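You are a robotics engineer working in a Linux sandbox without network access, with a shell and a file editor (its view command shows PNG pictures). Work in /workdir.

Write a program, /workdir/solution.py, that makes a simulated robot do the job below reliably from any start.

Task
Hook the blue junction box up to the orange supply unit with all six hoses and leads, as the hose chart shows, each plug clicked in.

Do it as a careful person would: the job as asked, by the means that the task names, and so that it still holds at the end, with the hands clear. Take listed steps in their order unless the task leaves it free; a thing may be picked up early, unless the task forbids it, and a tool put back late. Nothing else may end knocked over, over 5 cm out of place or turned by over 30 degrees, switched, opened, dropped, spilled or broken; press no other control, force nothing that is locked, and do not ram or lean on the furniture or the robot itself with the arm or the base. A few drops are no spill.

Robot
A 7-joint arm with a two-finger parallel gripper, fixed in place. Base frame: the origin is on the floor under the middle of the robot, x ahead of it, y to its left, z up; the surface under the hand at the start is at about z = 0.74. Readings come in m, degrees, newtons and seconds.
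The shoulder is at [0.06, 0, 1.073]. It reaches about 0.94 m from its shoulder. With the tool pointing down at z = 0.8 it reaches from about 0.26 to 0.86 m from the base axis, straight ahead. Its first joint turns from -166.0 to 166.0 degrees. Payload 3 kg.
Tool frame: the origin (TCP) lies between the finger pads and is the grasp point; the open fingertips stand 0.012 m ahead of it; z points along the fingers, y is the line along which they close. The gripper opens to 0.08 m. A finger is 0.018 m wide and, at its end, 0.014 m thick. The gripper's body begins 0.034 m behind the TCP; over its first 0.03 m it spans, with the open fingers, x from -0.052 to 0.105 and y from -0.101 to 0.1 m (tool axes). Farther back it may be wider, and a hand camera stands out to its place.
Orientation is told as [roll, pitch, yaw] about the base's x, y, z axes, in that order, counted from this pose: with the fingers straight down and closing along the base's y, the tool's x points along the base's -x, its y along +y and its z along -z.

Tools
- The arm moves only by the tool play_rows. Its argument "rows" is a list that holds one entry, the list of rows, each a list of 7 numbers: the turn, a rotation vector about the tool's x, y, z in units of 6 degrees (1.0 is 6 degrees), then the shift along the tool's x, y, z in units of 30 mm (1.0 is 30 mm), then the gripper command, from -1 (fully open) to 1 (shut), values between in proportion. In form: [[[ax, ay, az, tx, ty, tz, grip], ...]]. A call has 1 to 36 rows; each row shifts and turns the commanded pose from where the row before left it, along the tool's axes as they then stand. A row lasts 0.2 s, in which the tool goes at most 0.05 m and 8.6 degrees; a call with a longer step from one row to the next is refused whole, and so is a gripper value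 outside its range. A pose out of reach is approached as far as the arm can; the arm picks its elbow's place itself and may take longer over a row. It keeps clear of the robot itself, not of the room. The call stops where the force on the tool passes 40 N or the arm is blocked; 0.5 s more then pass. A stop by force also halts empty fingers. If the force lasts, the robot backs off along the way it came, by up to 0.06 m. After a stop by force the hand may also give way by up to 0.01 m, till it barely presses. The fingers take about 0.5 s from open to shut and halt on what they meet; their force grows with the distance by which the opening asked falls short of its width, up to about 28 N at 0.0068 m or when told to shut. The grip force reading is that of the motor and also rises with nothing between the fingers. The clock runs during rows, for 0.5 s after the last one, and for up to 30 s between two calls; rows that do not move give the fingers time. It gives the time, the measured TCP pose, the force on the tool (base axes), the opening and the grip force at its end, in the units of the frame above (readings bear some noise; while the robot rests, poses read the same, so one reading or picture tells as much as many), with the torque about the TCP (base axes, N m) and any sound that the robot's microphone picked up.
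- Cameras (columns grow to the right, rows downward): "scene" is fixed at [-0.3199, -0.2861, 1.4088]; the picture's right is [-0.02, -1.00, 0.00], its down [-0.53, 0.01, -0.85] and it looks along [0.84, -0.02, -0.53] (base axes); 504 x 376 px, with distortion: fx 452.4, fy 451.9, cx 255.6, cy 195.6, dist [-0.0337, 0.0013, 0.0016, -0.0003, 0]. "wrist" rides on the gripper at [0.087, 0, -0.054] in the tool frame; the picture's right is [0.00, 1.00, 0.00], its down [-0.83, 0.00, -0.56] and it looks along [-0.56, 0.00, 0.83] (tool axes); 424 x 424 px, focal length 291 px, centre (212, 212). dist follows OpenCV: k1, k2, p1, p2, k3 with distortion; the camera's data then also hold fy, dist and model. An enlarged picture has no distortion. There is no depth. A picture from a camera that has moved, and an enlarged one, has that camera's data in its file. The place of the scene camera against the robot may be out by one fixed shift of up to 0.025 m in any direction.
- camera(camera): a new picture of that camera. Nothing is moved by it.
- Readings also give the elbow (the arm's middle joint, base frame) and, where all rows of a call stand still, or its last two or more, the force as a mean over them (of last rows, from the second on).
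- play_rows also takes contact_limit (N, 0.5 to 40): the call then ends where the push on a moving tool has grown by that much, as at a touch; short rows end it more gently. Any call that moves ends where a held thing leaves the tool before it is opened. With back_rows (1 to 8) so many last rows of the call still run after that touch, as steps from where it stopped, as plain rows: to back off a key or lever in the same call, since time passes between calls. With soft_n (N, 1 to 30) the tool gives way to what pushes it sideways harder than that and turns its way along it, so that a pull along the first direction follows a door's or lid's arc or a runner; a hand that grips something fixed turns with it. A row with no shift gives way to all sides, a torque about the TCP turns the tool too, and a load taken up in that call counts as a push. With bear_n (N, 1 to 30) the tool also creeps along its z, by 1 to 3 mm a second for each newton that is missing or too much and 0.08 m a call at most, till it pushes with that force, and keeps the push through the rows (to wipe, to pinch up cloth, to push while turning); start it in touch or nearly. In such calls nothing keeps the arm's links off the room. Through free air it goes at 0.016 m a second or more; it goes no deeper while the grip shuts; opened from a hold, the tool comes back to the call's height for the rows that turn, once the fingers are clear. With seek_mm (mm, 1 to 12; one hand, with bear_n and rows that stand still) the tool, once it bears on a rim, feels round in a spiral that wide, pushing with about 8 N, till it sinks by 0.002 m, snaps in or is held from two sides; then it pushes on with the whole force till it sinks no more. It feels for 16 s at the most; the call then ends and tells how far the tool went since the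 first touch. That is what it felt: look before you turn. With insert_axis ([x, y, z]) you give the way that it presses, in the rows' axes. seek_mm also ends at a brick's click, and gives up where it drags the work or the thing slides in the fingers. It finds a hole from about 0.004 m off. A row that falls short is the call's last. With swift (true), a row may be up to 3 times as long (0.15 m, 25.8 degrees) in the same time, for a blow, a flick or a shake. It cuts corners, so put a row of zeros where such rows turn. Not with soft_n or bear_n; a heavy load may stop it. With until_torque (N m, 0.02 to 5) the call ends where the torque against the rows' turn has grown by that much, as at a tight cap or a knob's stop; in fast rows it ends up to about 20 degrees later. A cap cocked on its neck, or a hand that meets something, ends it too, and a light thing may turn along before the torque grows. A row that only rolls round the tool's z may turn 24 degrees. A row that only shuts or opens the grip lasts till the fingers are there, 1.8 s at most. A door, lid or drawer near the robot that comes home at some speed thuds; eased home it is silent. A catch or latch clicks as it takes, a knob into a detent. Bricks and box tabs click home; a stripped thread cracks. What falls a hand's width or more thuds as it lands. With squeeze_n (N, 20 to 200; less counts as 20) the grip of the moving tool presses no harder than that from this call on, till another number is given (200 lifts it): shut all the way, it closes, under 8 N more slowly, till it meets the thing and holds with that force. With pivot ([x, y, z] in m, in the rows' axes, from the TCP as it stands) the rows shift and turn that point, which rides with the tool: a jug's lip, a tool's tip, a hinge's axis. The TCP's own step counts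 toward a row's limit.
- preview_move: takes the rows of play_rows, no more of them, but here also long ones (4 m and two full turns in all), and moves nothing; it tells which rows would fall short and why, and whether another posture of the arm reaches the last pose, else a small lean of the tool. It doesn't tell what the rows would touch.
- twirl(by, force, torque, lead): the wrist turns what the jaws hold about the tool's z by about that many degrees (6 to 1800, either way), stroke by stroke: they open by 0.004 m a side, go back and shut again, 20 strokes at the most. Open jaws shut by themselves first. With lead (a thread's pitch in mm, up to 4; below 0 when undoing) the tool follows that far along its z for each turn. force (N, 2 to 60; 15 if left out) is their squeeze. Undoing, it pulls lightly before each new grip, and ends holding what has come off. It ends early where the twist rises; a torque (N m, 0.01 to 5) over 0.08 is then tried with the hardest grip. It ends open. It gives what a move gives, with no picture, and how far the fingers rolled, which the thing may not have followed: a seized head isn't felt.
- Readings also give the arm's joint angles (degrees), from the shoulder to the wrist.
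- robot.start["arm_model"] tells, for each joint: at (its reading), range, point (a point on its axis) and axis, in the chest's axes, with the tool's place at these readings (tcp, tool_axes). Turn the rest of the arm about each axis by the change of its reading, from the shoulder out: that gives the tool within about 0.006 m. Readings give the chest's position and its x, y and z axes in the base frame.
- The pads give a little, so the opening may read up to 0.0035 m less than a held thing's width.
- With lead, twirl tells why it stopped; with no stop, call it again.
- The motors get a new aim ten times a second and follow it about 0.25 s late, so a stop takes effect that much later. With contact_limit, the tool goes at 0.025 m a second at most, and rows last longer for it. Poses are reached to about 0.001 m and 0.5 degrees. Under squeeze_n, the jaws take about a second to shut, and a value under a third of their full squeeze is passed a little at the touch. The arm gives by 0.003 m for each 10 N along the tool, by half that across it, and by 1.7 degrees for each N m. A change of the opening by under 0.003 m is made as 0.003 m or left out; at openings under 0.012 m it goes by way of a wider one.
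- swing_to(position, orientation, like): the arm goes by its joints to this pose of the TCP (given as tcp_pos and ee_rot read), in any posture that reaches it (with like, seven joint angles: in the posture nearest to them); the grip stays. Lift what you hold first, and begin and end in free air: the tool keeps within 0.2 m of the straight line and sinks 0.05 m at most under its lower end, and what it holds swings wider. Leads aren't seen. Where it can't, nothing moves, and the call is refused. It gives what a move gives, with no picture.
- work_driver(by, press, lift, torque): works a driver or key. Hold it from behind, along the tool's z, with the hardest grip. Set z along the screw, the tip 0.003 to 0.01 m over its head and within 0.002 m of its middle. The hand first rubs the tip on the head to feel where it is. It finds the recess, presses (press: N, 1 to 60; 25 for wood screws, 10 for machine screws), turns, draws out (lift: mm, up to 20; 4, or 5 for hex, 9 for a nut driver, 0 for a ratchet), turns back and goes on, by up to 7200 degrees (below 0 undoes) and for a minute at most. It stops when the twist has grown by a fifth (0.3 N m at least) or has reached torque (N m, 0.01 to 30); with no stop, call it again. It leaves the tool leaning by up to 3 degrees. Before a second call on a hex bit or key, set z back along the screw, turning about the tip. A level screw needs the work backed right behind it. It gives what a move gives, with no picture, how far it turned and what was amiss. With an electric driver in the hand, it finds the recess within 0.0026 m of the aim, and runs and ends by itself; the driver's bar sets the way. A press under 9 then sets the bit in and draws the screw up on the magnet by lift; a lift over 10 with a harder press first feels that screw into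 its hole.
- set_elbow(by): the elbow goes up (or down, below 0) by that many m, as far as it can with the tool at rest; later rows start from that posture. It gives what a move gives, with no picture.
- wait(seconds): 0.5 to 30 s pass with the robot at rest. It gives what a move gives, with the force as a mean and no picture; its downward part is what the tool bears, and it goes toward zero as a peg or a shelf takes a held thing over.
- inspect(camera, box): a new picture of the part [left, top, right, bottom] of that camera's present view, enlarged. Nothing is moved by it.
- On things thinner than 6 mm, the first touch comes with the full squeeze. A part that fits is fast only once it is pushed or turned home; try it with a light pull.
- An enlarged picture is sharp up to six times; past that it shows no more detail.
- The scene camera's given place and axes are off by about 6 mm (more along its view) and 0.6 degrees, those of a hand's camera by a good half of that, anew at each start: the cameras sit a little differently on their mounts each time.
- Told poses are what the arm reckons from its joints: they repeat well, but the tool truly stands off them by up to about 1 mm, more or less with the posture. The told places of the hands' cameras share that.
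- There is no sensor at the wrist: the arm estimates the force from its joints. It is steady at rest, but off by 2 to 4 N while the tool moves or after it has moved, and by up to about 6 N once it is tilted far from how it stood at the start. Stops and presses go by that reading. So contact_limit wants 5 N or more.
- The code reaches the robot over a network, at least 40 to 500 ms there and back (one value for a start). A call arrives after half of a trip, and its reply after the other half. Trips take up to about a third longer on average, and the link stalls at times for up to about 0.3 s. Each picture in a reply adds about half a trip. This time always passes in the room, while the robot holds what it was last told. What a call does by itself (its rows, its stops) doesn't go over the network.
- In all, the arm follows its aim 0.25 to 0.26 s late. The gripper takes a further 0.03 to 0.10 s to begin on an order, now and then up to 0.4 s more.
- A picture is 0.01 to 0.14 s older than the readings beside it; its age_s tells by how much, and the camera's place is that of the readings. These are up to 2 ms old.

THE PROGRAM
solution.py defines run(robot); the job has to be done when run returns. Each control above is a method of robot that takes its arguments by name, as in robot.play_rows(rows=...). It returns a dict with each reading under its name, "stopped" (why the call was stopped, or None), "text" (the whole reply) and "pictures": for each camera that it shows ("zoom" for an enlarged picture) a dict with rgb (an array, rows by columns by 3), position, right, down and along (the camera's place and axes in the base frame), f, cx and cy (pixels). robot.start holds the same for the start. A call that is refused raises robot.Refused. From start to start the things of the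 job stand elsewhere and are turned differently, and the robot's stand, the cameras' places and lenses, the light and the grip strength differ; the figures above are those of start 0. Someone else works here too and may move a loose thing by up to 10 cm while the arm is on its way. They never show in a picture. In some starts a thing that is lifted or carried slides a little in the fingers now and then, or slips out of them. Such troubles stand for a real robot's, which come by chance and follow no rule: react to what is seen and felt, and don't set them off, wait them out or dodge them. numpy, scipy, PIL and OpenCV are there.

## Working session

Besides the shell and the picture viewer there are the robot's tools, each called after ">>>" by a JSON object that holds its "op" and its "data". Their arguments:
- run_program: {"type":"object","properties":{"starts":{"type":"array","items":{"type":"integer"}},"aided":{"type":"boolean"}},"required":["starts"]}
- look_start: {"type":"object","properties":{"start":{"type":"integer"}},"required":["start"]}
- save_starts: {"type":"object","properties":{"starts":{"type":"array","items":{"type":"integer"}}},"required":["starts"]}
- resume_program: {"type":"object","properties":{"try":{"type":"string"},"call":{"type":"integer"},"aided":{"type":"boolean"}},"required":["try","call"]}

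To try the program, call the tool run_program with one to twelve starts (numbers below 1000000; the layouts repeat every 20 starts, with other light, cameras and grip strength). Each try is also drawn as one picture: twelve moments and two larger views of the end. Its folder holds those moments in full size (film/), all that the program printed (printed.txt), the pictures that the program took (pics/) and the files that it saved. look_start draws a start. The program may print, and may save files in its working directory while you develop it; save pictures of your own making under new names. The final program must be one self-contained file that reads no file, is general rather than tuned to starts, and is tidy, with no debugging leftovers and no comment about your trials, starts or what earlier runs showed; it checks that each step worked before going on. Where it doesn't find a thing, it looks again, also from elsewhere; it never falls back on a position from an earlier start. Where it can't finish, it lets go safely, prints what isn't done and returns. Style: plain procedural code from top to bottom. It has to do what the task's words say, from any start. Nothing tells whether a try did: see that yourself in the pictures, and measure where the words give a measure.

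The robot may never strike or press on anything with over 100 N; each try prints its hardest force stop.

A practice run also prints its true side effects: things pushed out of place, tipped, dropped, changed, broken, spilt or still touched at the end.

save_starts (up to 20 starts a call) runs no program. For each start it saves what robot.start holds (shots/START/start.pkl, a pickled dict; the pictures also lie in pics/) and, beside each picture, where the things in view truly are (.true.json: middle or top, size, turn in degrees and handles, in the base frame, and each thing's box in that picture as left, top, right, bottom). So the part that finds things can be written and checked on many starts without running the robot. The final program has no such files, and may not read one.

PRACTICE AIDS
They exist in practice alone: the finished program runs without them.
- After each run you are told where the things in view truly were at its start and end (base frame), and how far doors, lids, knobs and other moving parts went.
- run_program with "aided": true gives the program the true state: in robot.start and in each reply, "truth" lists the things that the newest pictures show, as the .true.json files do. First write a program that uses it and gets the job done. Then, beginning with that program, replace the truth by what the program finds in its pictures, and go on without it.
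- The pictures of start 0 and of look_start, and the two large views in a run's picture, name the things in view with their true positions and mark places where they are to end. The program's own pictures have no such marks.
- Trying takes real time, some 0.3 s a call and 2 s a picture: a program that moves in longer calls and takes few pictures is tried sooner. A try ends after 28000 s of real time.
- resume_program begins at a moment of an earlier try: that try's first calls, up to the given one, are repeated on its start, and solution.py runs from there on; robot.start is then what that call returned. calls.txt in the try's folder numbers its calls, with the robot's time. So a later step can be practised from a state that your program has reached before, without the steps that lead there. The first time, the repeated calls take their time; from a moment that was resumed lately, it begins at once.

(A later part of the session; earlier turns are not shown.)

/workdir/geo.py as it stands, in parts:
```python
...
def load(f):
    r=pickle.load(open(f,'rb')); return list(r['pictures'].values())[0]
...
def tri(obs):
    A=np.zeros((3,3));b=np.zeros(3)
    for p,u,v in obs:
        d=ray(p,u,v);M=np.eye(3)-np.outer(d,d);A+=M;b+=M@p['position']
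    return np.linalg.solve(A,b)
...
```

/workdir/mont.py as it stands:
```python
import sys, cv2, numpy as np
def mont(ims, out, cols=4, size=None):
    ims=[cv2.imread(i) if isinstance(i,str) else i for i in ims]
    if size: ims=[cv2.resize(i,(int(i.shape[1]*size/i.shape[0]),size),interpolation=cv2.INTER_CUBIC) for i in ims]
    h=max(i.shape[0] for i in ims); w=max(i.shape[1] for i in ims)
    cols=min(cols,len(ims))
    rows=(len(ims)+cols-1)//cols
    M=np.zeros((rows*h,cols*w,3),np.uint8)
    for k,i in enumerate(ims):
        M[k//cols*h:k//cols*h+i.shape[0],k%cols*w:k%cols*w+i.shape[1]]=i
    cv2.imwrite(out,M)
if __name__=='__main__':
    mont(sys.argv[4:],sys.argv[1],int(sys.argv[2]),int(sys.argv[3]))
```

```bash
cd /workdir; cat > lib0.py <<'EOF'
import itertools
import numpy as np
import cv2
from scipy.optimize import least_squares
from scipy.spatial.transform import Rotation

UP = np.array([0.0, 0.0, 1.0])
TOOL_DOWN = np.diag([-1.0, 1.0, -1.0])
TABLE_Z = 0.739
PORT_HEIGHT = 0.059
PORT_PITCH = 0.056
BOXES = {
    "supply": dict(width=0.36, depth=0.24, height=0.192, order=["white", "yellow", "green", "blue", "red", "black"]),
    "junction": dict(width=0.36, depth=0.12, height=0.126, order=["yellow", "white", "blue", "green", "black", "red"]),
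}
DISC_RADIUS = dict(white=0.017, yellow=0.017, blue=0.017, red=0.017, green=0.019, black=0.021)

def unit(v):
    return v / np.linalg.norm(v)

def heading(deg):
    return np.array([np.cos(np.radians(deg)), np.sin(np.radians(deg)), 0.0])

def turn(axis, deg):
    return Rotation.from_euler(axis, deg, degrees=True).as_matrix()

def hand_axes(yaw, tilt):
    return turn("z", yaw) @ turn("y", -tilt) @ TOOL_DOWN

def tool_pose(reply):
    return np.array(reply["tcp_pos"], float), turn("xyz", reply["ee_rot"]) @ TOOL_DOWN

def as_view(picture):
    axes = np.column_stack([picture["right"], picture["down"], picture["along"]])
    u, _, vt = np.linalg.svd(axes)
    rgb = np.asarray(picture["rgb"], np.uint8)
    f, fy = picture["f"], picture.get("fy", picture["f"])
    if "dist" in picture:
        k = np.array([[f, 0, picture["cx"]], [0, fy, picture["cy"]], [0, 0, 1.0]])
        rgb = cv2.undistort(rgb, k, np.asarray(picture["dist"], float))
    return dict(rgb=rgb, told_pos=np.array(picture["position"], float), told_axes=u @ vt,
                pos=np.array(picture["position"], float), axes=u @ vt,
                f=np.array([f, fy]), centre=np.array([picture["cx"], picture["cy"]]) - 0.5)

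def mounted(view, mount):
    return dict(view, pos=view["told_pos"] + view["told_axes"] @ mount[:3],
                axes=view["told_axes"] @ Rotation.from_rotvec(mount[3:6]).as_matrix())

def project(view, points):
    local = (np.asarray(points) - view["pos"]) @ view["axes"]
    return local[..., :2] / np.maximum(local[..., 2:], 1e-3) * view["f"] + view["centre"]

def rays(view, pixels):
    xy = (np.asarray(pixels, float) - view["centre"]) / view["f"]
    return np.concatenate([xy, np.ones(xy.shape[:-1] + (1,))], -1) @ view["axes"].T

def at_height(view, pixels, z):
    d = rays(view, pixels)
    return view["pos"] + d * (z - view["pos"][2]) / np.minimum(d[..., 2:], -1e-3)

def sample(image, pixels):
    flat = np.asarray(pixels, np.float32).reshape(-1, pixels.shape[-2], 2)
    out = cv2.remap(image, flat[..., 0], flat[..., 1], cv2.INTER_LINEAR, borderMode=cv2.BORDER_REPLICATE)
    return out.reshape(pixels.shape[:-1] + image.shape[2:])

def in_picture(view, pixels, margin=1):
    h, w = view["rgb"].shape[:2]
    return (pixels[..., 0] > margin) & (pixels[..., 0] < w - 1 - margin) & (pixels[..., 1] > margin) & (pixels[..., 1] < h - 1 - margin)

def hue_masks(rgb):
    hsv = cv2.cvtColor(cv2.GaussianBlur(rgb, (0, 0), 0.7), cv2.COLOR_RGB2HSV_FULL).astype(float)
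    hue, sat, val = hsv[..., 0] * 360 / 256, hsv[..., 1] / 255, hsv[..., 2]
    lit = val > 30
    return dict(red=lit & (sat > 0.6) & ((hue > 345) | (hue < 9)),
                orange=lit & (sat > 0.75) & (hue > 9) & (hue < 26),
                yellow=lit & (sat > 0.65) & (hue > 35) & (hue < 60),
                green=lit & (sat > 0.4) & (hue > 95) & (hue < 165),
                blue=lit & (sat > 0.4) & (hue > 200) & (hue < 250))

def blobs(mask, least):
    n, labels, stats, centres = cv2.connectedComponentsWithStats(mask.astype(np.uint8), connectivity=4)
    return [np.argwhere(labels == i)[:, ::-1] for i in range(1, n) if stats[i, cv2.CC_STAT_AREA] >= least]

def rough_bench(view):
    masks = hue_masks(view["rgb"])
    tops = {}
    for name, colour in (("supply", "orange"), ("junction", "blue")):
        solid = cv2.morphologyEx(masks[colour].astype(np.uint8), cv2.MORPH_OPEN, np.ones((7, 7), np.uint8))
        found = [at_height(view, b, TABLE_Z + BOXES[name]["height"]) for b in blobs(solid, 300)]
        if name == "junction":
            found = [b for b in found if 0.2 < np.linalg.norm((b.mean(0) - tops["supply"])[:2]) < 0.55]
        if not found:
            return None
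        points = max(found, key=len)
        tops[name] = np.average(points, 0, np.linalg.norm(points - view["pos"], axis=1) ** 3)
    row = tops["supply"] - tops["junction"]
    yaw = np.degrees(np.arctan2(row[1], row[0])) - 90 + 8
    middle = (tops["supply"] + tops["junction"]) / 2 - 0.085 * heading(yaw)
    return np.array([middle[0], middle[1], TABLE_Z]), yaw

def port_place(box, name, colour):
    return box[:3] + (2.5 - BOXES[name]["order"].index(colour)) * PORT_PITCH * heading(box[3] + 90)

def match_ports(view, name):
    masks = hue_masks(view["rgb"])
    spots = []
    for colour in ("yellow", "green", "blue", "red"):
        for b in blobs(masks[colour], 25):
            place = at_height(view, b.mean(0), TABLE_Z + PORT_HEIGHT)
            scale = ((place - view["pos"]) @ view["axes"][:, 2]) / view["f"][0]
            spread = np.sqrt(np.linalg.eigvalsh(np.cov(b.T))) * scale
            if 0.003 < spread[0] and 0.006 < spread[1] < 0.014:
                spots.append((colour, place))
    order, best = BOXES[name]["order"], (2, 0, None)
    for (c1, p1), (c2, p2) in itertools.permutations(spots, 2):
        steps = order.index(c2) - order.index(c1)
        if steps > 0 and abs(np.linalg.norm(p1 - p2) / (steps * PORT_PITCH) - 1) < 0.12:
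            left = unit(p1 - p2)
            middle = (p1 + p2) / 2 - (2.5 - (order.index(c1) + order.index(c2)) / 2) * PORT_PITCH * left
            box = np.append(middle, np.degrees(np.arctan2(left[1], left[0])) - 90)
            if (middle - view["pos"]) @ heading(box[3]) < 0:
                continue
            misses = np.array([np.linalg.norm(port_place(box, name, c) - p) for c, p in spots])
            near = misses[misses < 0.01]
            if (len(near), -near.sum()) > best[:2]:
                best = (len(near), -near.sum(), box)
    return best[2]

def disc_centre(view, place, yaw, radius):
    """Pixel of a port's middle, from a circle fitted to the rim of its disc; None if it is not seen whole."""
    left = heading(yaw + 90)
    angles = np.linspace(0, 2 * np.pi, 60, endpoint=False)
    spokes = np.outer(np.cos(angles), left) + np.outer(np.sin(angles), UP)
    image = view["rgb"].astype(np.float32)
    for span in (0.007, 0.003, 0.003):
        steps = radius + np.linspace(-span, span, 41)
        pixels = project(view, place + spokes[:, None] * steps[:, None])
        if not in_picture(view, pixels).all():
            return None
        strip = cv2.GaussianBlur(sample(image, pixels), (0, 0), 1.5, sigmaY=0.01)
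        edge = np.linalg.norm(np.gradient(strip, axis=1), axis=2)
        edge = cv2.GaussianBlur(edge, (0, 0), 0.0006 / (steps[1] - steps[0]), sigmaY=0.01)
        k = np.clip(edge.argmax(1), 1, 39)
        a, b, c = (edge[np.arange(60), k + i] for i in (-1, 0, 1))
        found = steps[k] + np.clip((a - c) / (2 * (a - 2 * b + c) - 1e-9), -1, 1) * (steps[1] - steps[0])
        basis = np.column_stack([np.cos(angles), np.sin(angles), np.ones(60)])
        weight = np.ones(60)
        for _ in range(8):
            fit = np.linalg.lstsq(basis * weight[:, None], found * weight, rcond=None)[0]
            miss = found - basis @ fit
            weight = 1 / (1 + (miss / max(0.0003, 1.5 * np.median(abs(miss)))) ** 2)
        place = place + fit[0] * left + fit[1] * UP
    if np.mean(abs(miss) < 0.0007) < 0.8 or abs(fit[2] / radius - 1) > 0.12:
        return None
    return project(view, place), fit[2]

def rows_between(p, R, p1, R1, grip, step=0.04, degrees=7.5):
    spin = Rotation.from_matrix(R.T @ R1).as_rotvec()
    n = int(max(1, np.ceil(np.linalg.norm(p1 - p) / step), np.ceil(np.degrees(np.linalg.norm(spin)) / degrees)))
    return [[*map(float, np.degrees(spin) / n / 6), *map(float, (R @ Rotation.from_rotvec(spin * i / n).as_matrix()).T @ (p1 - p) / n / 0.03), float(grip)] for i in range(n)]
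EOF
python3 -c "
from lib0 import *
import pickle
np.set_printoptions(precision=3,suppress=True)
for s in range(20):
    d=pickle.load(open(f'shots/{s}/start.pkl','rb'))
    v=as_view(d['pictures']['scene']); w=as_view(d['pictures']['wrist'])
    print(s,rough_bench(v), [match_ports(w,n) for n in BOXES],[match_ports(v,n) for n in BOXES])
"

```

```text
0 (array([ 0.62 , -0.343,  0.739]), np.float64(-47.38936597131701)) [array([  0.782,  -0.158,   0.798, -45.291]), array([  0.507,  -0.427,   0.798, -46.664])] [array([  0.805,  -0.145,   0.798, -44.17 ]), array([  0.527,  -0.427,   0.798, -44.871])]
1 (array([0.664, 0.126, 0.739]), np.float64(-1.2154876945226363)) [array([0.663, 0.399, 0.798, 0.12 ]), array([0.666, 0.008, 0.798, 0.462])] [array([ 0.683,  0.395,  0.798, -0.331]), array([ 0.68 ,  0.005,  0.798, -0.245])]
2 (array([0.671, 0.232, 0.739]), np.float64(-0.43455667532428777)) [array([0.662, 0.45 , 0.798, 0.246]), None] [None, None]
3 (array([0.735, 0.061, 0.739]), np.float64(0.16493908469108476)) [array([ 0.714,  0.298,  0.798, -0.392]), array([ 0.714, -0.087,  0.798,  0.09 ])] [array([0.732, 0.322, 0.798, 1.755]), array([ 0.744, -0.074,  0.798,  1.614])]
4 (array([ 0.612, -0.42 ,  0.739]), np.float64(-50.67152990659021)) [array([  0.741,  -0.262,   0.798, -45.742]), None] [None, None]
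5 (array([0.788, 0.146, 0.739]), np.float64(-0.4882347043330384)) [None, array([ 0.758, -0.043,  0.798,  0.76 ])] [None, None]
6 (array([0.721, 0.179, 0.739]), np.float64(-1.9803520724199615)) [array([ 0.719,  0.39 ,  0.798, -0.148]), array([ 0.719, -0.001,  0.798, -0.132])] [None, array([ 0.725,  0.039,  0.798, -0.272])]
7 (array([0.71 , 0.24 , 0.739]), np.float64(-1.5099492485888675)) [None, array([0.712, 0.048, 0.798, 0.02 ])] [array([ 0.704,  0.429,  0.798, -0.494]), None]
8 (array([0.721, 0.081, 0.739]), np.float64(-0.5116541994065074)) [None, array([ 0.707, -0.043,  0.798, -0.364])] [None, array([ 0.739, -0.027,  0.798,  0.386])]
9 (array([0.732, 0.211, 0.739]), np.float64(3.3015769929154857)) [None, array([ 0.71 ,  0.001,  0.798, -0.111])] [None, None]
10 (array([ 0.68 , -0.36 ,  0.739]), np.float64(-46.20292441220957)) [None, None] [None, None]
11 (array([0.82 , 0.143, 0.739]), np.float64(-5.128028280520496)) [array([ 0.761,  0.344,  0.798, -0.528]), None] [array([0.82 , 0.42 , 0.798, 1.242]), array([ 0.806, -0.02 ,  0.798, -2.224])]
12 (array([0.707, 0.072, 0.739]), np.float64(-2.375371373137483)) [array([0.71 , 0.343, 0.798, 0.589]), None] [array([ 0.736,  0.349,  0.798, -1.215]), array([ 0.723, -0.054,  0.798, -1.11 ])]
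13 (array([0.513, 0.508, 0.739]), np.float64(41.46648608984354)) [None, array([ 0.602,  0.401,  0.798, 44.816])] [None, array([ 0.608,  0.4  ,  0.798, 44.522])]
14 (array([0.748, 0.212, 0.739]), np.float64(-1.70055837028265)) [None, array([0.716, 0.004, 0.798, 0.027])] [array([ 0.736,  0.402,  0.798, -0.111]), array([ 0.735,  0.003,  0.798, -0.075])]
15 (array([0.682, 0.077, 0.739]), np.float64(-1.145892198161789)) [array([ 0.659,  0.292,  0.798, -0.394]), array([ 0.656, -0.086,  0.798, -0.886])] [None, array([ 0.679, -0.078,  0.798,  0.063])]
16 (array([0.784, 0.111, 0.739]), np.float64(-1.8621594192917144)) [array([0.756, 0.287, 0.798, 2.018]), array([ 0.759, -0.095,  0.798,  0.   ])] [None, None]
17 (array([ 0.731, -0.005,  0.739]), np.float64(5.017717985696933)) [array([ 0.762,  0.292,  0.798, -1.359]), array([ 0.766, -0.091,  0.798,  0.365])] [array([0.754, 0.268, 0.798, 2.586]), array([ 0.77 , -0.102,  0.798,  1.723])]
18 (array([0.497, 0.542, 0.739]), np.float64(45.27910935984252)) [array([ 0.328,  0.674,  0.798, 45.102]), array([ 0.602,  0.4  ,  0.798, 44.8  ])] [array([ 0.34 ,  0.682,  0.798, 45.753]), array([ 0.622,  0.405,  0.798, 46.166])]
19 (array([0.722, 0.192, 0.739]), np.float64(-0.48058470130004594)) [array([ 0.715,  0.399,  0.798, -0.351]), None] [None, None]
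```

```bash
cd /workdir; cat > devlib.py <<'EOF'

import pickle, time
np.set_printoptions(precision=4, suppress=True, linewidth=160)
class S: pass
def go(robot, p1, R1, grip=-1, step=0.04, quiet=False, **kw):
    p, R = tool_pose(S.last)
    p1 = np.array(p1, float)
    rows = rows_between(p, R, p1, R1, grip, step)
    for i in range(0, len(rows), 36):
        S.last = robot.play_rows(rows=[rows[i:i+36]], **kw)
        if S.last['stopped']: break
    p, R = tool_pose(S.last)
    if not quiet: print('go err', np.round((p - p1) * 1000, 1), np.round(np.degrees(Rotation.from_matrix(R.T @ R1).as_rotvec()), 2), S.last['stopped'], S.last['contact_force'], S.last['time_s'], S.last['finger_gap'], S.last['joint angles'], {k: v for k, v in S.last.items() if 'sound' in k or 'hear' in k or 'micro' in k})
    return S.last
def keep(name, r):
    pickle.dump(r, open(name + '.pkl', 'wb'))
def snap(robot, name, box=None, cam='wrist'):
    r = robot.camera(camera=cam) if box is None else robot.inspect(camera=cam, box=box)
    r['last'] = S.last
    keep(name, r)
    return as_view(list(r['pictures'].values())[0])
EOF
cat lib0.py devlib.py > solution.py; cat >> solution.py <<'EOF'
def run(robot):
    S.last = robot.start
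    o, yaw = rough_bench(as_view(robot.start['pictures']['scene']))
    def B(u, v, z): return o + u * heading(yaw) + v * heading(yaw + 90) + z * UP
    k = 0
    for u, v, z, dy, tilt, g in [(-0.16, 0.25, 0.30, 0, -15, -1), (-0.16, 0.0, 0.30, 0, -15, -1), (-0.16, -0.25, 0.30, 0, -15, -1),
                              (-0.16, -0.32, 0.16, 40, 10, -1), (-0.10, -0.19, 0.12, 0, 30, 0.5), (-0.16, -0.06, 0.16, -40, 10, 0.5),
                              (-0.16, 0.06, 0.16, 40, 10, 1), (-0.10, 0.19, 0.12, 0, 30, 0), (-0.16, 0.32, 0.16, -40, 10, -1)]:
        go(robot, B(u, v, z), hand_axes(yaw + dy, tilt), g)
        snap(robot, f'a{k}'); k += 1
EOF
```

```text
(no output)
```

>>> {"op": "run_program", "data": {"starts": [6,10,13,15]}}

```text
start 6: the program ran to its end; ended at 22 s after 18 calls; force stops 0; side effects: none; picture: runs/005_start6/film.png
truly, at the start (base frame, m): white air hose middle [0.563, 0.2, 0.744]; white plug middle [0.563, 0.491, 0.748], turned 0.0 degrees; white plug middle [0.563, -0.091, 0.748], turned 0.0 degrees; yellow gas hose middle [0.411, 0.175, 0.744]; yellow plug middle [0.408, 0.466, 0.748], turned 1.0 degrees; yellow plug middle [0.414, -0.116, 0.748], turned 1.0 degrees; green control lead middle [0.677, 0.127, 0.744]; green plug middle [0.69, 0.419, 0.75], turned -3.0 degrees; green plug middle [0.664, -0.165, 0.75], turned -3.0 degrees; blue water hose middle [0.467, 0.209, 0.744]; blue plug middle [0.466, 0.501, 0.748], turned 0.0 degrees; blue plug middle [0.469, -0.082, 0.748], turned 0.0 degrees; red water hose middle [0.617, 0.156, 0.744]; red plug middle [0.615, 0.448, 0.748], turned 0.0 degrees; red plug middle [0.617, -0.135, 0.748], turned 0.0 degrees; black welding lead middle [0.515, 0.2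, 0.745]
truly, at the end (base frame, m): white air hose middle [0.563, 0.2, 0.744]; white plug middle [0.563, 0.491, 0.748], turned 0.0 degrees; white plug middle [0.563, -0.091, 0.748], turned 0.0 degrees; yellow gas hose middle [0.411, 0.175, 0.744]; yellow plug middle [0.408, 0.466, 0.748], turned 1.0 degrees; yellow plug middle [0.414, -0.116, 0.748], turned 1.0 degrees; green control lead middle [0.677, 0.127, 0.744]; green plug middle [0.69, 0.419, 0.75], turned -3.0 degrees; green plug middle [0.664, -0.165, 0.75], turned -3.0 degrees; blue water hose middle [0.467, 0.209, 0.744]; blue plug middle [0.466, 0.501, 0.748], turned 0.0 degrees; blue plug middle [0.469, -0.082, 0.748], turned 0.0 degrees; red water hose middle [0.617, 0.156, 0.744]; red plug middle [0.615, 0.448, 0.748], turned 0.0 degrees; red plug middle [0.617, -0.135, 0.748], turned 0.0 degrees; black welding lead middle [0.515, 0.2, 0.745]
go err [ 0.4  0.3 -0.5] [-0.09 -0.   -0.02] None [0.1, 1.6, 0.8] 2.5 0.0801 [5.4, 39.5, 46.2, 77.0, -16.3, 84.4, 51.9] {}
go err [-1.4 -1.2 -0.3] [0.18 0.2  0.08] None [-1.4, 0.5, 1.1] 4.8 0.0801 [-28.2, 10.6, 49.0, 112.2, -2.1, 74.4, 24.0] {}
go err [-0.1  0.7  0.9] [-0.02 -0.1   0.08] None [-1.5, 2.7, -1.6] 7.0 0.0801 [-41.2, 2.3, 34.5, 118.5, -2.6, 74.7, -3.6] {}
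go err [ 0.3 -0.4  0.2] [-0.   -0.3  -0.02] None [1.2, -0.9, -2.1] 9.3 0.0801 [-54.8, 9.9, 37.6, 139.5, 4.4, 27.3, -59.8] {}
go err [0.1 0.3 0.3] [ 0.04  0.2  -0.1 ] None [1.4, -2.0, -0.7] 11.5 0.0203 [-2.4, 20.8, 4.7, 142.8, 13.8, -14.1, -10.7] {}
go err [-0.9 -0.1 -0.1] [-0.14  0.2  -0.22] None [-0.2, 0.1, -0.3] 13.8 0.0203 [82.9, 21.4, -64.8, 137.8, 20.9, 29.5, 44.8] {}
go err [ 0.4 -0.3  0.3] [0.15 0.1  0.28] None [1.6, -2.2, -1.0] 16.9 0.0 [58.4, 16.3, -31.5, 131.5, 23.4, 26.4, -29.9] {}
go err [-0.3  0.1  0. ] [ 0.04 -0.4  -0.45] None [-0.3, -2.3, -0.3] 19.1 0.0399 [79.9, 46.3, -44.2, 112.6, 33.0, 13.0, 22.5] {}
go err [-1.8 -0.2 -0.1] [-0.25  0.7   0.27] None [0.4, -1.2, -0.5] 21.2 0.0801 [84.7, 55.4, -52.5, 83.1, 35.1, 60.9, 70.9] {}

start 10: the program ran to its end; ended at 19 s after 18 calls; force stops 0; side effects: none; picture: runs/005_start10/film.png
truly, at the start (base frame, m): white air hose middle [0.605, -0.18, 0.744]; white plug middle [0.81, 0.026, 0.748], turned -45.0 degrees; white plug middle [0.4, -0.387, 0.748], turned -45.0 degrees; yellow gas hose middle [0.482, -0.114, 0.744]; yellow plug middle [0.675, 0.104, 0.748], turned -42.0 degrees; yellow plug middle [0.289, -0.332, 0.748], turned -42.0 degrees; green control lead middle [0.692, -0.285, 0.744]; green plug middle [0.906, -0.087, 0.75], turned -49.0 degrees; green plug middle [0.484, -0.49, 0.75], turned -46.0 degrees; blue water hose middle [0.505, -0.194, 0.744]; blue plug middle [0.688, 0.033, 0.748], turned -40.0 degrees; blue plug middle [0.311, -0.41, 0.748], turned -44.0 degrees; red water hose middle [0.651, -0.223, 0.744]; red plug middle [0.857, -0.016, 0.748], turned -45.0 degrees; red plug middle [0.445, -0.429, 0.748], turned -45.0 degrees; black welding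 lead middle [0.441, -0.22, 0.747]
truly, at the end (base frame, m): white air hose middle [0.605, -0.18, 0.744]; white plug middle [0.81, 0.026, 0.748], turned -45.0 degrees; white plug middle [0.4, -0.387, 0.748], turned -45.0 degrees; yellow gas hose middle [0.482, -0.114, 0.744]; yellow plug middle [0.675, 0.104, 0.748], turned -42.0 degrees; yellow plug middle [0.289, -0.332, 0.748], turned -42.0 degrees; green control lead middle [0.692, -0.285, 0.744]; green plug middle [0.906, -0.087, 0.75], turned -49.0 degrees; green plug middle [0.484, -0.49, 0.75], turned -46.0 degrees; blue water hose middle [0.505, -0.194, 0.744]; blue plug middle [0.688, 0.033, 0.748], turned -40.0 degrees; blue plug middle [0.311, -0.41, 0.748], turned -44.0 degrees; red water hose middle [0.651, -0.223, 0.744]; red plug middle [0.857, -0.016, 0.748], turned -45.0 degrees; red plug middle [0.445, -0.429, 0.748], turned -45.0 degrees; black welding lead middle [0.441, -0.22, 0.747]
go err [-0.6 -0.3  0. ] [ 0.13  0.   -0.09] None [-0.4, -0.6, 1.6] 2.8 0.08 [-0.8, 37.7, -11.9, 67.4, 15.9, 88.1, 33.0] {}
go err [ 0.6 -0.2  0. ] [ 0.37 -0.    0.1 ] None [-1.7, 0.4, 1.6] 4.8 0.08 [-9.2, 13.7, -19.7, 104.1, 9.5, 77.6, 13.9] {}
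go err [ 0.1 -0.1  1.8] [-0.35  0.    0.2 ] None [-0.8, 0.9, 1.0] 6.8 0.08 [-22.3, 8.8, -30.3, 111.1, 2.4, 76.2, -7.7] {}
go err [ 0.3  0.3 -0.2] [-0.1  0.1  0. ] None [-2.0, 0.6, 1.6] 8.9 0.08 [-35.5, 13.7, -24.0, 132.0, 26.1, 31.7, -74.3] {}
go err [-0.4 -1.4 -0.2] [-0.55 -0.4  -0.26] None [0.9, 0.7, 1.5] 10.7 0.0198 [-33.9, 25.9, -1.3, 126.6, 73.8, -5.6, -63.5] {}
go err [-0.5  1.6  0.4] [0.12 0.2  0.1 ] None [-2.5, -0.5, 0.9] 12.6 0.0198 [37.7, 32.5, -66.2, 130.3, 36.7, 35.8, 32.5] {}
go err [-0.6 -0.4  0.9] [ 0.05 -0.1   0.3 ] None [0.5, 0.1, 0.9] 15.5 0.0 [19.5, 23.0, -39.4, 124.5, 32.4, 31.4, -37.6] {}
go err [ 0.2 -1.   0.8] [ 0.1  -0.1  -0.52] None [0.5, 0.0, 1.9] 17.3 0.04 [34.6, 52.4, -47.3, 105.5, 43.7, 17.5, 13.9] {}
go err [-0.5  1.1 -1.1] [-0.05  0.1   0.3 ] None [0.2, 1.6, 0.8] 19.1 0.08 [36.6, 61.1, -55.5, 75.4, 40.5, 64.9, 67.8] {}

start 13: the program ran to its end; ended at 19 s after 18 calls; force stops 0; side effects: none; picture: runs/005_start13/film.png
truly, at the start (base frame, m): white air hose middle [0.355, 0.444, 0.744]; white plug middle [0.16, 0.66, 0.748], turned 38.0 degrees; white plug middle [0.557, 0.234, 0.748], turned 43.0 degrees; yellow gas hose middle [0.326, 0.283, 0.744]; yellow plug middle [0.128, 0.496, 0.748], turned 43.0 degrees; yellow plug middle [0.524, 0.07, 0.748], turned 43.0 degrees; green control lead middle [0.477, 0.48, 0.744]; green plug middle [0.287, 0.703, 0.75], turned 36.0 degrees; green plug middle [0.67, 0.263, 0.75], turned 41.0 degrees; blue water hose middle [0.305, 0.392, 0.744]; blue plug middle [0.107, 0.607, 0.748], turned 43.0 degrees; blue plug middle [0.503, 0.179, 0.748], turned 43.0 degrees; red water hose middle [0.416, 0.458, 0.744]; red plug middle [0.214, 0.668, 0.748], turned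 43.0 degrees; red plug middle [0.618, 0.248, 0.748], turned 44.0 degrees; black welding lead middle [0.303, 0.521, 0.747]
truly, at the end (base frame, m): white air hose middle [0.355, 0.444, 0.744]; white plug middle [0.16, 0.66, 0.748], turned 38.0 degrees; white plug middle [0.557, 0.234, 0.748], turned 43.0 degrees; yellow gas hose middle [0.326, 0.283, 0.744]; yellow plug middle [0.128, 0.496, 0.748], turned 43.0 degrees; yellow plug middle [0.524, 0.07, 0.748], turned 43.0 degrees; green control lead middle [0.477, 0.48, 0.744]; green plug middle [0.287, 0.703, 0.75], turned 36.0 degrees; green plug middle [0.67, 0.263, 0.75], turned 41.0 degrees; blue water hose middle [0.305, 0.392, 0.744]; blue plug middle [0.107, 0.607, 0.748], turned 43.0 degrees; blue plug middle [0.503, 0.179, 0.748], turned 43.0 degrees; red water hose middle [0.416, 0.458, 0.744]; red plug middle [0.214, 0.668, 0.748], turned 43.0 degrees; red plug middle [0.618, 0.248, 0.748], turned 44.0 degrees; black welding lead middle [0.303, 0.521, 0.747]
go err [-0.3  0.2 -0.6] [-0.13  0.    0.13] None [0.5, -0.2, 0.2] 2.2 0.0799 [59.8, 21.3, 14.2, 93.4, 2.7, 78.8, 31.2] {}
go err [-0.5 -1.7 -0.4] [0.19 0.1  0.03] None [0.2, -1.7, -0.7] 4.3 0.0799 [43.9, 5.7, 5.8, 113.9, 1.8, 75.1, 7.6] {}
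go err [ 0.5 -0.1  1. ] [ 0.19 -0.    0.03] None [1.6, -1.3, -0.4] 6.4 0.0799 [29.4, 9.2, -5.0, 109.2, -3.5, 76.1, -15.8] {}
go err [ 0.2 -0.8  0.1] [-0.13 -0.4  -0.16] None [-0.4, -0.5, -0.7] 8.5 0.0799 [19.4, 16.3, -4.1, 125.9, 17.4, 35.0, -79.7] {}
go err [-0.9  0.5  0.5] [-0.03  0.   -0.23] None [-0.6, 0.7, -0.9] 10.6 0.02 [14.6, 25.5, 24.6, 130.1, 61.1, -7.8, -69.7] {}
go err [-0.  -1.2  0.3] [-0.18  0.4   0.13] None [0.7, -0.4, -0.7] 12.5 0.02 [110.7, 19.5, -62.9, 138.9, 21.3, 26.6, 30.0] {}
go err [-0.2  0.3  0.1] [0.01 0.3  0.03] None [1.5, 0.5, -0.6] 15.4 0.0 [91.6, 13.0, -33.7, 135.9, 26.0, 26.0, -45.1] {}
go err [-1.2 -0.1 -0.8] [ 0.12 -0.4  -0.32] None [0.2, 0.2, 1.0] 17.3 0.04 [110.4, 37.8, -37.3, 122.5, 41.4, 3.7, 1.9] {}
go err [-0.4 -1.8  0.2] [0.02 0.4  0.13] None [1.0, -0.4, -1.3] 19.2 0.0799 [132.3, 48.6, -59.3, 103.4, 39.1, 52.2, 57.1] {}

start 15: the program ran to its end; ended at 24 s after 18 calls; force stops 0; side effects: none; picture: runs/005_start15/film.png
truly, at the start (base frame, m): white air hose middle [0.512, 0.099, 0.744]; white plug middle [0.524, 0.39, 0.748], turned -2.0 degrees; white plug middle [0.501, -0.192, 0.748], turned -2.0 degrees; yellow gas hose middle [0.37, 0.142, 0.744]; yellow plug middle [0.369, 0.433, 0.748], turned -1.0 degrees; yellow plug middle [0.373, -0.149, 0.748], turned 0.0 degrees; green control lead middle [0.614, 0.082, 0.744]; green plug middle [0.618, 0.374, 0.75], turned -3.0 degrees; green plug middle [0.607, -0.209, 0.75], turned -4.0 degrees; blue water hose middle [0.407, 0.185, 0.746]; blue plug middle [0.437, 0.465, 0.748], turned -19.0 degrees; blue plug middle [0.507, -0.073, 0.761], turned 43.0 degrees; red water hose middle [0.581, 0.011, 0.745]; red plug middle [0.645, 0.295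, 0.749], turned -7.0 degrees; red plug middle [0.527, -0.275, 0.748], turned -7.0 degrees; black welding lead middle [0.5, -0.045, 0.747]
truly, at the end (base frame, m): white air hose middle [0.512, 0.099, 0.744]; white plug middle [0.524, 0.39, 0.748], turned -2.0 degrees; white plug middle [0.501, -0.192, 0.748], turned -2.0 degrees; yellow gas hose middle [0.37, 0.142, 0.744]; yellow plug middle [0.369, 0.433, 0.748], turned -1.0 degrees; yellow plug middle [0.373, -0.149, 0.748], turned 0.0 degrees; green control lead middle [0.614, 0.082, 0.744]; green plug middle [0.618, 0.374, 0.75], turned -3.0 degrees; green plug middle [0.607, -0.209, 0.75], turned -4.0 degrees; blue water hose middle [0.407, 0.185, 0.746]; blue plug middle [0.437, 0.465, 0.748], turned -19.0 degrees; blue plug middle [0.507, -0.073, 0.761], turned 43.0 degrees; red water hose middle [0.581, 0.011, 0.745]; red plug middle [0.645, 0.295, 0.749], turned -7.0 degrees; red plug middle [0.527, -0.275, 0.748], turned -7.0 degrees; black welding lead middle [0.5, -0.045, 0.747]
go err [ 0.4 -0.6  1.2] [ 0.04 -0.   -0.15] None [-0.7, -0.3, -0.9] 2.2 0.08 [30.4, 13.0, 2.3, 104.3, 8.0, 75.4, 31.1] {}
go err [ 0.9  0.9 -1.6] [-0.06 -0.   -0.15] None [-0.1, 0.3, 0.8] 5.3 0.08 [17.1, -2.5, -8.0, 124.4, 2.3, 73.0, 9.4] {}
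go err [ 1.  -0.8  0. ] [ 0.29 -0.    0.04] None [1.3, 0.9, -0.2] 7.7 0.08 [2.6, 0.2, -21.5, 120.9, -4.4, 73.3, -16.0] {}
go err [ 0.3 -0.4 -0.2] [-0.26  0.1   0.24] None [0.5, 0.9, 0.7] 10.1 0.08 [-7.3, 10.0, -21.3, 136.2, 24.2, 32.6, -87.5] {}
go err [-0.1 -0.2 -0.2] [-0.03 -0.4   0.13] None [-0.5, 0.3, 0.4] 13.1 0.0198 [-0.7, 18.8, -2.6, 132.1, 103.8, 1.7, -105.3] {}
go err [-0.9 -0.2  0.4] [ 0.09  0.   -0.05] None [0.7, -1.3, 0.1] 15.7 0.0198 [92.0, 16.8, -83.5, 148.9, 22.4, 24.2, 30.9] {}
go err [-0.7  0.2 -0.3] [0.16 0.1  0.34] None [0.6, -0.4, 1.5] 18.9 0.0 [71.2, 6.7, -52.5, 145.9, 23.7, 22.2, -41.2] {}
go err [ 0.6 -0.2 -0.1] [-0.23  0.1  -0.39] None [-1.3, -0.3, 1.6] 21.3 0.04 [80.5, 36.9, -43.3, 129.2, 54.3, 2.3, -4.4] {}
go err [-0.1 -0.2  0.3] [-0.27  0.1   0.14] None [-1.6, -1.4, -0.5] 23.6 0.08 [101.9, 50.3, -66.7, 110.5, 45.2, 53.6, 56.3] {}
```

```bash
cd /workdir; cat > t1.py <<'EOF'
from lib0 import *
import pickle, sys
np.set_printoptions(precision=3,suppress=True,linewidth=160)
def loadv(f):
    r=pickle.load(open(f,'rb')); v=as_view(list(r['pictures'].values())[0]); v['r']=r; return v
def calib(D, verbose=True):
    views=[loadv(f'{D}/a{i}.pkl') for i in range(9)]
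    boxes={}
    for n in BOXES:
        c=[match_ports(v,n) for v in views]; c=[b for b in c if b is not None]
        boxes[n]=np.median(c,0)
    mount=np.zeros(6); fs=1
    for it in range(2):
        obs=[]
        for k,v in enumerate(views):
            for n in BOXES:
                for c in BOXES[n]['order']:
                    r=disc_centre(mounted(v,mount),port_place(boxes[n],n,c),boxes[n][3],DISC_RADIUS[c])
                    if r is not None: obs.append((k,n,c,r[0],r[1]))
        def res(x,free=False):
            out=[]
            bx={'supply':x[6:10],'junction':x[10:14]}
            for k,n,c,px,_ in obs:
                v=mounted(views[k],x[:6]); v['f']=v['f']*(1+x[14])
                P=bx[n][:3]+(port_place(bx[n],n,c)-bx[n][:3])*(1+x[15])
                out.append(project(v,P)-px)
            return np.concatenate(out)
        x0=np.concatenate([mount,boxes['supply'],boxes['junction'],[0,0]])
        s=least_squares(res,x0,loss='soft_l1',f_scale=0.5,x_scale='jac')
        mount=s.x[:6]; boxes={'supply':s.x[6:10],'junction':s.x[10:14]}
    if verbose:
        print(D,len(obs),'mount',mount[:3]*1000,np.degrees(mount[3:]),'f,pitch',s.x[14:]*100,'rms',np.sqrt(np.mean(s.fun**2)))
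        print('  ',boxes['supply']*[1000,1000,1000,1],boxes['junction']*[1000,1000,1000,1], np.linalg.norm(boxes['supply'][:3]-boxes['junction'][:3]))
        R=s.fun.reshape(-1,2); ks=np.array([o[0] for o in obs])
        print('  ',[ (int((ks==k).sum()),R[ks==k].mean(0).round(1).tolist(),R[ks==k].std().round(2).item()) for k in range(9) if (ks==k).any()])
        print('  ',{c:round(np.median([o[4] for o in obs if o[2]==c])*1000,2).item() for c in DISC_RADIUS})
    return views,mount,boxes
if __name__=='__main__':
    for D in sys.argv[1:]: calib(D)
EOF
python3 t1.py runs/005_start*; python3 mont.py v/m.png 5 300 runs/005_start13/pics/0{02,04,06,08,10,12,14,16,18}_wrist.png
```

```text
runs/005_start10 42 mount [-3.282  1.142  5.728] [0.352 0.385 0.098] f,pitch [ 0.057 -0.214] rms 0.5575722962120448
   [ 819.109 -190.302  795.943  -44.995] [ 543.554 -465.306  796.551  -44.8  ] 0.38930411145637805
   [(5, [0.3, -0.1], 0.23), (7, [-0.1, -0.1], 0.26), (5, [0.2, 0.2], 0.16), (6, [0.1, -0.1], 0.19), (4, [-0.1, -0.5], 0.31), (4, [0.1, 2.1], 0.99), (2, [-0.8, 0.1], 0.56), (3, [-0.0, 0.5], 0.31), (6, [-0.2, -0.2], 0.23)]
   {'white': 16.25, 'yellow': 16.99, 'blue': 17.12, 'red': 17.08, 'green': 19.19, 'black': 20.43}
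runs/005_start13 36 mount [ 1.927  0.929 -3.433] [-0.308 -0.17  -0.11 ] f,pitch [0.022 0.01 ] rms 0.19882560881067787
   [332.526 678.498 795.161  45.008] [608.221 402.968 795.206  44.973] 0.38977490144357074
   [(5, [-0.0, 0.2], 0.12), (5, [0.1, -0.3], 0.19), (3, [0.2, 0.0], 0.07), (5, [0.1, -0.0], 0.08), (4, [-0.2, -0.1], 0.12), (2, [0.3, 0.4], 0.15), (3, [-0.3, 0.0], 0.25), (4, [0.3, 0.0], 0.15), (5, [-0.2, -0.0], 0.1)]
   {'white': 16.26, 'yellow': 16.9, 'blue': 17.03, 'red': 17.04, 'green': 19.21, 'black': 20.39}
runs/005_start15 42 mount [ 3.335  4.111 -7.18 ] [ 0.186 -0.232 -0.222] f,pitch [ 0.283 -0.018] rms 0.09578038968296296
   [665.677 295.049 794.788   0.093] [666.067 -94.798 794.747   0.084] 0.3898465726520149
   [(5, [-0.1, 0.0], 0.1), (4, [0.1, -0.1], 0.1), (5, [0.0, 0.0], 0.06), (6, [0.0, 0.0], 0.08), (5, [-0.1, 0.1], 0.11), (3, [0.0, -0.1], 0.1), (3, [-0.0, -0.0], 0.06), (5, [0.1, -0.1], 0.09), (6, [-0.0, 0.1], 0.1)]
   {'white': 16.15, 'yellow': 16.1, 'blue': 16.74, 'red': 16.61, 'green': 18.91, 'black': 20.0}
runs/005_start6 44 mount [ 2.719 -2.733  2.671] [ 0.049  0.189 -0.03 ] f,pitch [-0.005 -0.051] rms 0.1317686125859891
   [715.581 394.701 794.801   0.012] [715.578   4.507 794.902  -0.042] 0.3901938894433039
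   [(5, [0.2, -0.1], 0.16), (6, [-0.2, 0.1], 0.18), (6, [0.0, -0.0], 0.05), (6, [-0.1, 0.0], 0.07), (5, [0.2, -0.1], 0.15), (3, [-0.1, -0.0], 0.05), (3, [0.1, -0.2], 0.14), (4, [-0.2, 0.2], 0.17), (6, [0.0, -0.0], 0.06)]
   {'white': 16.26, 'yellow': 16.76, 'blue': 17.0, 'red': 16.99, 'green': 19.1, 'black': 20.23}[ WARN:0@0.024] global loadsave.cpp:275 findDecoder imread_('runs/005_start13/pics/006_wrist.png'): can't open/read file: check file path/integrity
[ WARN:0@0.024] global loadsave.cpp:275 findDecoder imread_('runs/005_start13/pics/008_wrist.png'): can't open/read file: check file path/integrity
[ WARN:0@0.024] global loadsave.cpp:275 findDecoder imread_('runs/005_start13/pics/010_wrist.png'): can't open/read file: check file path/integrity
[ WARN:0@0.024] global loadsave.cpp:275 findDecoder imread_('runs/005_start13/pics/012_wrist.png'): can't open/read file: check file path/integrity
Traceback (most recent call last):
  File "/workdir/mont.py", line 13, in <module>
    mont(sys.argv[4:],sys.argv[1],int(sys.argv[2]),int(sys.argv[3]))
    ~~~~^^^^^^^^^^^^^^^^^^^^^^^^^^^^^^^^^^^^^^^^^^^^^^^^^^^^^^^^^^^^
  File "/workdir/mont.py", line 4, in mont
    if size: ims=[cv2.resize(i,(int(i.shape[1]*size/i.shape[0]),size),interpolation=cv2.INTER_CUBIC) for i in ims]
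                                    ^^^^^^^
AttributeError: 'NoneType' object has no attribute 'shape'
```

View /workdir/v/m.png

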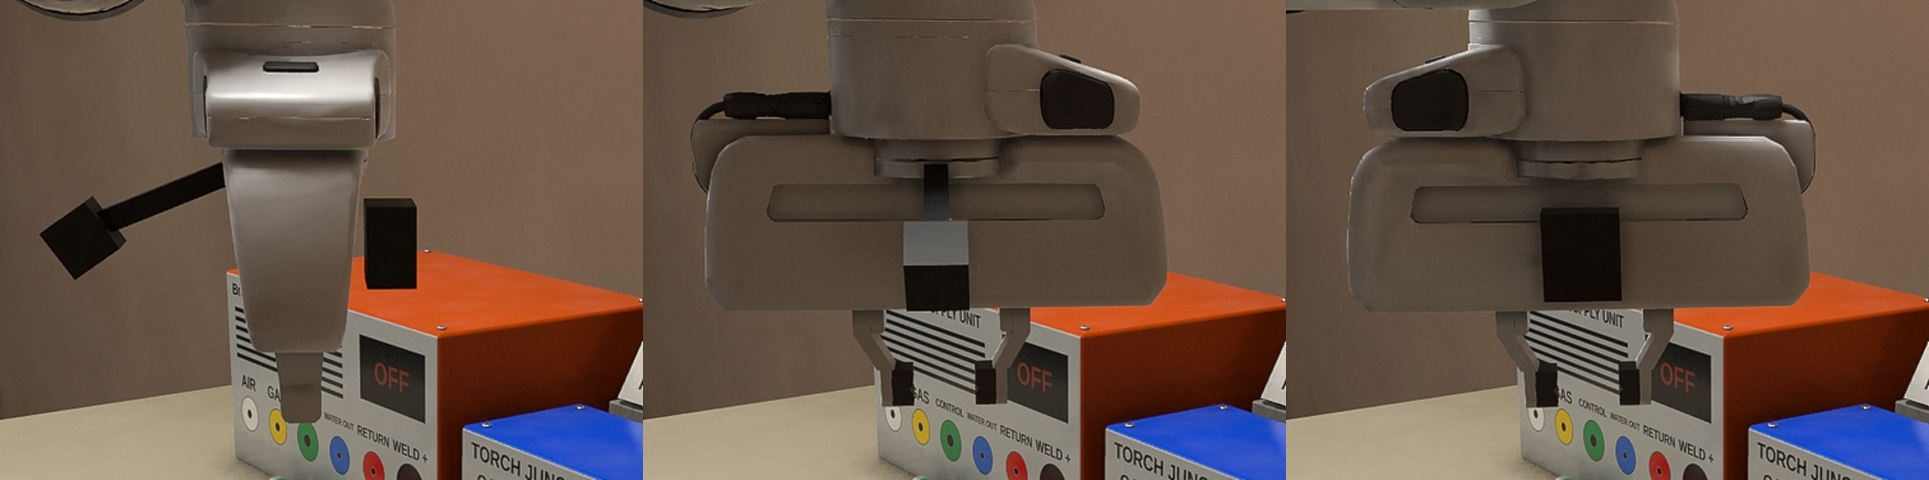

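```bash
cd /workdir
cat lib0.py devlib.py > solution.py; cat >> solution.py <<'EOF'
def show(r):
    print('   ', r['time_s'], r['tcp_pos'], r['ee_rot'], r['contact_force'], r['ft_torque'], r['finger_gap'], r['grasp_force'], r['stopped'], [l for l in r['text'].split('\n') if not any(l.startswith(k) for k in ('time_s','tcp_pos','ee_rot','contact_force','ft_torque','finger_gap','grasp_force','joint','elbow','chest'))])
def still(robot, g, n=2):
    S.last = robot.play_rows(rows=[[[0,0,0,0,0,0,g]]*n]); show(S.last)
def tr(robot, name):
    r = robot.camera(camera='scene')
    print('   truth', [(t['centre'], t['yaw'], t['tilt']) for t in r['truth'] if t['name']==name+' plug'])
def run(robot):
    S.last = robot.start
    c = np.array([0.563,0.491,0.748]); R = hand_axes(90, 25)
    p = c - 0.0155*heading(90) + 0.007*UP
    go(robot, p+0.1*UP, R, 0)
    snap(robot,'a0')
    go(robot, p, R, 0, step=0.02)
    snap(robot,'a1')
    still(robot, 1, 4)
    snap(robot,'a2')
    go(robot, p+0.06*UP, R, 1, step=0.02)
    snap(robot,'a3'); tr(robot,'white')
    port = np.array([0.7156,0.5347,0.7948]); R = hand_axes(0, 25)
    q = port - 0.0335*heading(0) + 0.007*UP
    go(robot, q-0.04*heading(0), R, 1, step=0.02)
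    still(robot, 1)
    snap(robot,'a4'); tr(robot,'white')
    snap(robot,'a5',box=[112,212,312,412])
    go(robot, q-0.02*heading(0), R, 1, step=0.02)
    snap(robot,'a6',box=[150,90,290,200],cam='scene')
    for i in range(14):
        d = R.T @ (0.002*heading(0)) / 0.03
        S.last = robot.play_rows(rows=[[[0,0,0,*map(float,d),1]]]); show(S.last)
        if S.last['stopped'] or abs(S.last['contact_force'][0])>28: break
    snap(robot,'a7'); tr(robot,'white')
    for i in range(4):
        d = R.T @ (-0.002*heading(0)) / 0.03
        S.last = robot.play_rows(rows=[[[0,0,0,*map(float,d),1]]]); show(S.last)
    tr(robot,'white')
    still(robot, 0, 3)
    p,R=tool_pose(S.last)
    go(robot, p+0.08*UP-0.03*heading(0), R, 0, step=0.02)
    snap(robot,'a8'); tr(robot,'white')
    go(robot, [0.45,0.5,1.05], hand_axes(0,0), -1)
    snap(robot,'a9'); snap(robot,'a10',box=[100,120,400,340],cam='scene')
EOF
```

```text
(no output)
```

>>> {"op": "run_program", "data": {"starts": [6], "aided": true}}

```text
start 6: the program ran to its end; ended at 37 s after 44 calls; force stops 0; side effects: none; picture: runs/006_start6/film.png
truly, at the start (base frame, m): white air hose middle [0.563, 0.2, 0.744]; white plug middle [0.563, 0.491, 0.748], turned 0.0 degrees; white plug middle [0.563, -0.091, 0.748], turned 0.0 degrees; yellow gas hose middle [0.411, 0.175, 0.744]; yellow plug middle [0.408, 0.466, 0.748], turned 1.0 degrees; yellow plug middle [0.414, -0.116, 0.748], turned 1.0 degrees; green control lead middle [0.677, 0.127, 0.744]; green plug middle [0.69, 0.419, 0.75], turned -3.0 degrees; green plug middle [0.664, -0.165, 0.75], turned -3.0 degrees; blue water hose middle [0.467, 0.209, 0.744]; blue plug middle [0.466, 0.501, 0.748], turned 0.0 degrees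; blue plug middle [0.469, -0.082, 0.748], turned 0.0 degrees; red water hose middle [0.617, 0.156, 0.744]; red plug middle [0.615, 0.448, 0.748], turned 0.0 degrees; red plug middle [0.617, -0.135, 0.748], turned 0.0 degrees; black welding lead middle [0.515, 0.2, 0.745]
truly, at the end (base frame, m): white air hose middle [0.561, 0.337, 0.756]; white plug middle [0.696, 0.535, 0.795], turned -90.0 degrees; white plug middle [0.554, 0.054, 0.748], turned 6.0 degrees; yellow gas hose middle [0.411, 0.175, 0.744]; yellow plug middle [0.408, 0.466, 0.748], turned 1.0 degrees; yellow plug middle [0.414, -0.116, 0.748], turned 1.0 degrees; green control lead middle [0.677, 0.127, 0.744]; green plug middle [0.69, 0.419, 0.75], turned -3.0 degrees; green plug middle [0.664, -0.165, 0.75], turned -3.0 degrees; blue water hose middle [0.467, 0.209, 0.744]; blue plug middle [0.466, 0.501, 0.748], turned 0.0 degrees; blue plug middle [0.469, -0.082, 0.748], turned 0.0 degrees; red water hose middle [0.617, 0.156, 0.744]; red plug middle [0.615, 0.448, 0.748], turned 0.0 degrees; red plug middle [0.617, -0.135, 0.748], turned 0.0 degrees; black welding lead middle [0.515, 0.2, 0.745]
, 0.1] [1.1, -2.9, -1.6] [0.12, 0.18, 0.22] 0.0157 39.8 None []
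    17.7 [0.6679, 0.5352, 0.8016] [-0.2, -25.0, 0.1] [0.7, -2.3, -2.0] [-0.17, 0.2, 0.12] 0.0157 40.4 None []
    18.5 [0.6691, 0.5352, 0.8019] [-0.2, -25.0, 0.0] [0.8, -1.9, -2.3] [-0.24, 0.12, 0.03] 0.0157 39.2 None []
    19.5 [0.6707, 0.5348, 0.8023] [-0.2, -25.1, 0.1] [-3.0, -3.5, -0.7] [-0.17, 0.03, -0.03] 0.0157 39.8 None []
    20.3 [0.6726, 0.5352, 0.8022] [-0.3, -25.0, -0.1] [-2.8, -3.6, -0.4] [-0.24, -0.04, -0.05] 0.0157 39.1 None []
    21.1 [0.6744, 0.5348, 0.8024] [-0.2, -25.0, 0.0] [-3.1, -3.3, -0.4] [-0.18, -0.01, 0.03] 0.0157 39.5 None []
    22.0 [0.6755, 0.535, 0.8024] [-0.3, -25.0, 0.0] [-7.3, -5.1, 0.9] [-0.26, 0.01, -0.14] 0.0157 40.2 None []
    22.9 [0.676, 0.535, 0.8025] [-0.3, -24.9, -0.1] [-9.7, -5.8, 1.0] [-0.27, -0.01, -0.26] 0.0157 40.2 None []
    23.7 [0.677, 0.5351, 0.8023] [-0.3, -24.8, -0.1] [-13.6, -6.5, 1.5] [-0.09, 0.01, -0.2] 0.0157 40.2 None []
    24.6 [0.6807, 0.5352, 0.8023] [-0.3, -24.9, 0.0] [-9.3, -5.0, 0.8] [-0.04, 0.15, -0.1] 0.0157 39.6 None ['heard: snap']
    25.4 [0.6813, 0.5353, 0.8023] [-0.3, -24.9, -0.1] [-13.5, -7.1, 2.1] [-0.12, 0.02, -0.24] 0.0157 40.0 None []
    26.3 [0.6813, 0.5353, 0.8023] [-0.3, -24.9, -0.1] [-16.6, -7.4, 2.4] [-0.11, 0.01, -0.25] 0.0157 40.3 None []
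    27.1 [0.6814, 0.5356, 0.8022] [-0.5, -24.7, -0.1] [-25.6, -11.9, 4.3] [-0.16, 0.05, -0.31] 0.0157 39.6 None []
   truth [([0.696, 0.535, 0.795], -91.0, 90), ([0.554, 0.054, 0.748], 6.0, 90)]
    28.5 [0.6814, 0.5355, 0.8021] [-0.4, -24.8, 0.0] [-18.4, -7.2, 2.4] [-0.14, 0.08, -0.2] 0.0157 39.9 None []
    29.3 [0.6813, 0.5354, 0.8021] [-0.3, -24.8, 0.1] [-11.8, -5.1, 1.4] [-0.11, 0.11, -0.13] 0.0157 39.8 None []
    30.1 [0.6813, 0.5353, 0.802] [-0.2, -24.9, 0.1] [-5.7, -3.5, 0.1] [-0.08, 0.13, -0.07] 0.0157 39.7 None []
    31.0 [0.6813, 0.5352, 0.802] [-0.1, -24.9, 0.2] [-2.2, -1.5, -1.0] [-0.07, 0.12, 0.0] 0.0157 40.1 None []
   truth [([0.696, 0.535, 0.795], -90.0, 90), ([0.554, 0.054, 0.748], 6.0, 90)]
    32.7 [0.6819, 0.5345, 0.802] [-0.1, -24.9, 0.2] [0.0, -2.3, -0.3] [-0.02, 0.11, -0.08] 0.0395 0.2 None ['mean force: [-0.29, -2.13, -0.44]']
go err [-0.6  0.1 -0.3] [0. 0. 0.] None [1.4, -2.1, -1.0] 34.3 0.0395 [61.6, 52.6, -23.5, 77.2, -0.4, 35.8, 49.6] {}
   truth [([0.696, 0.535, 0.795], -90.0, 90), ([0.554, 0.054, 0.748], 6.0, 90)]
go err [-0.1  1.   0. ] [ 0.2  0.2 -0.1] None [-0.3, -0.2, -1.2] 36.9 0.0794 [67.2, 16.5, -16.8, 100.7, 5.2, 63.3, 48.8] {}
```

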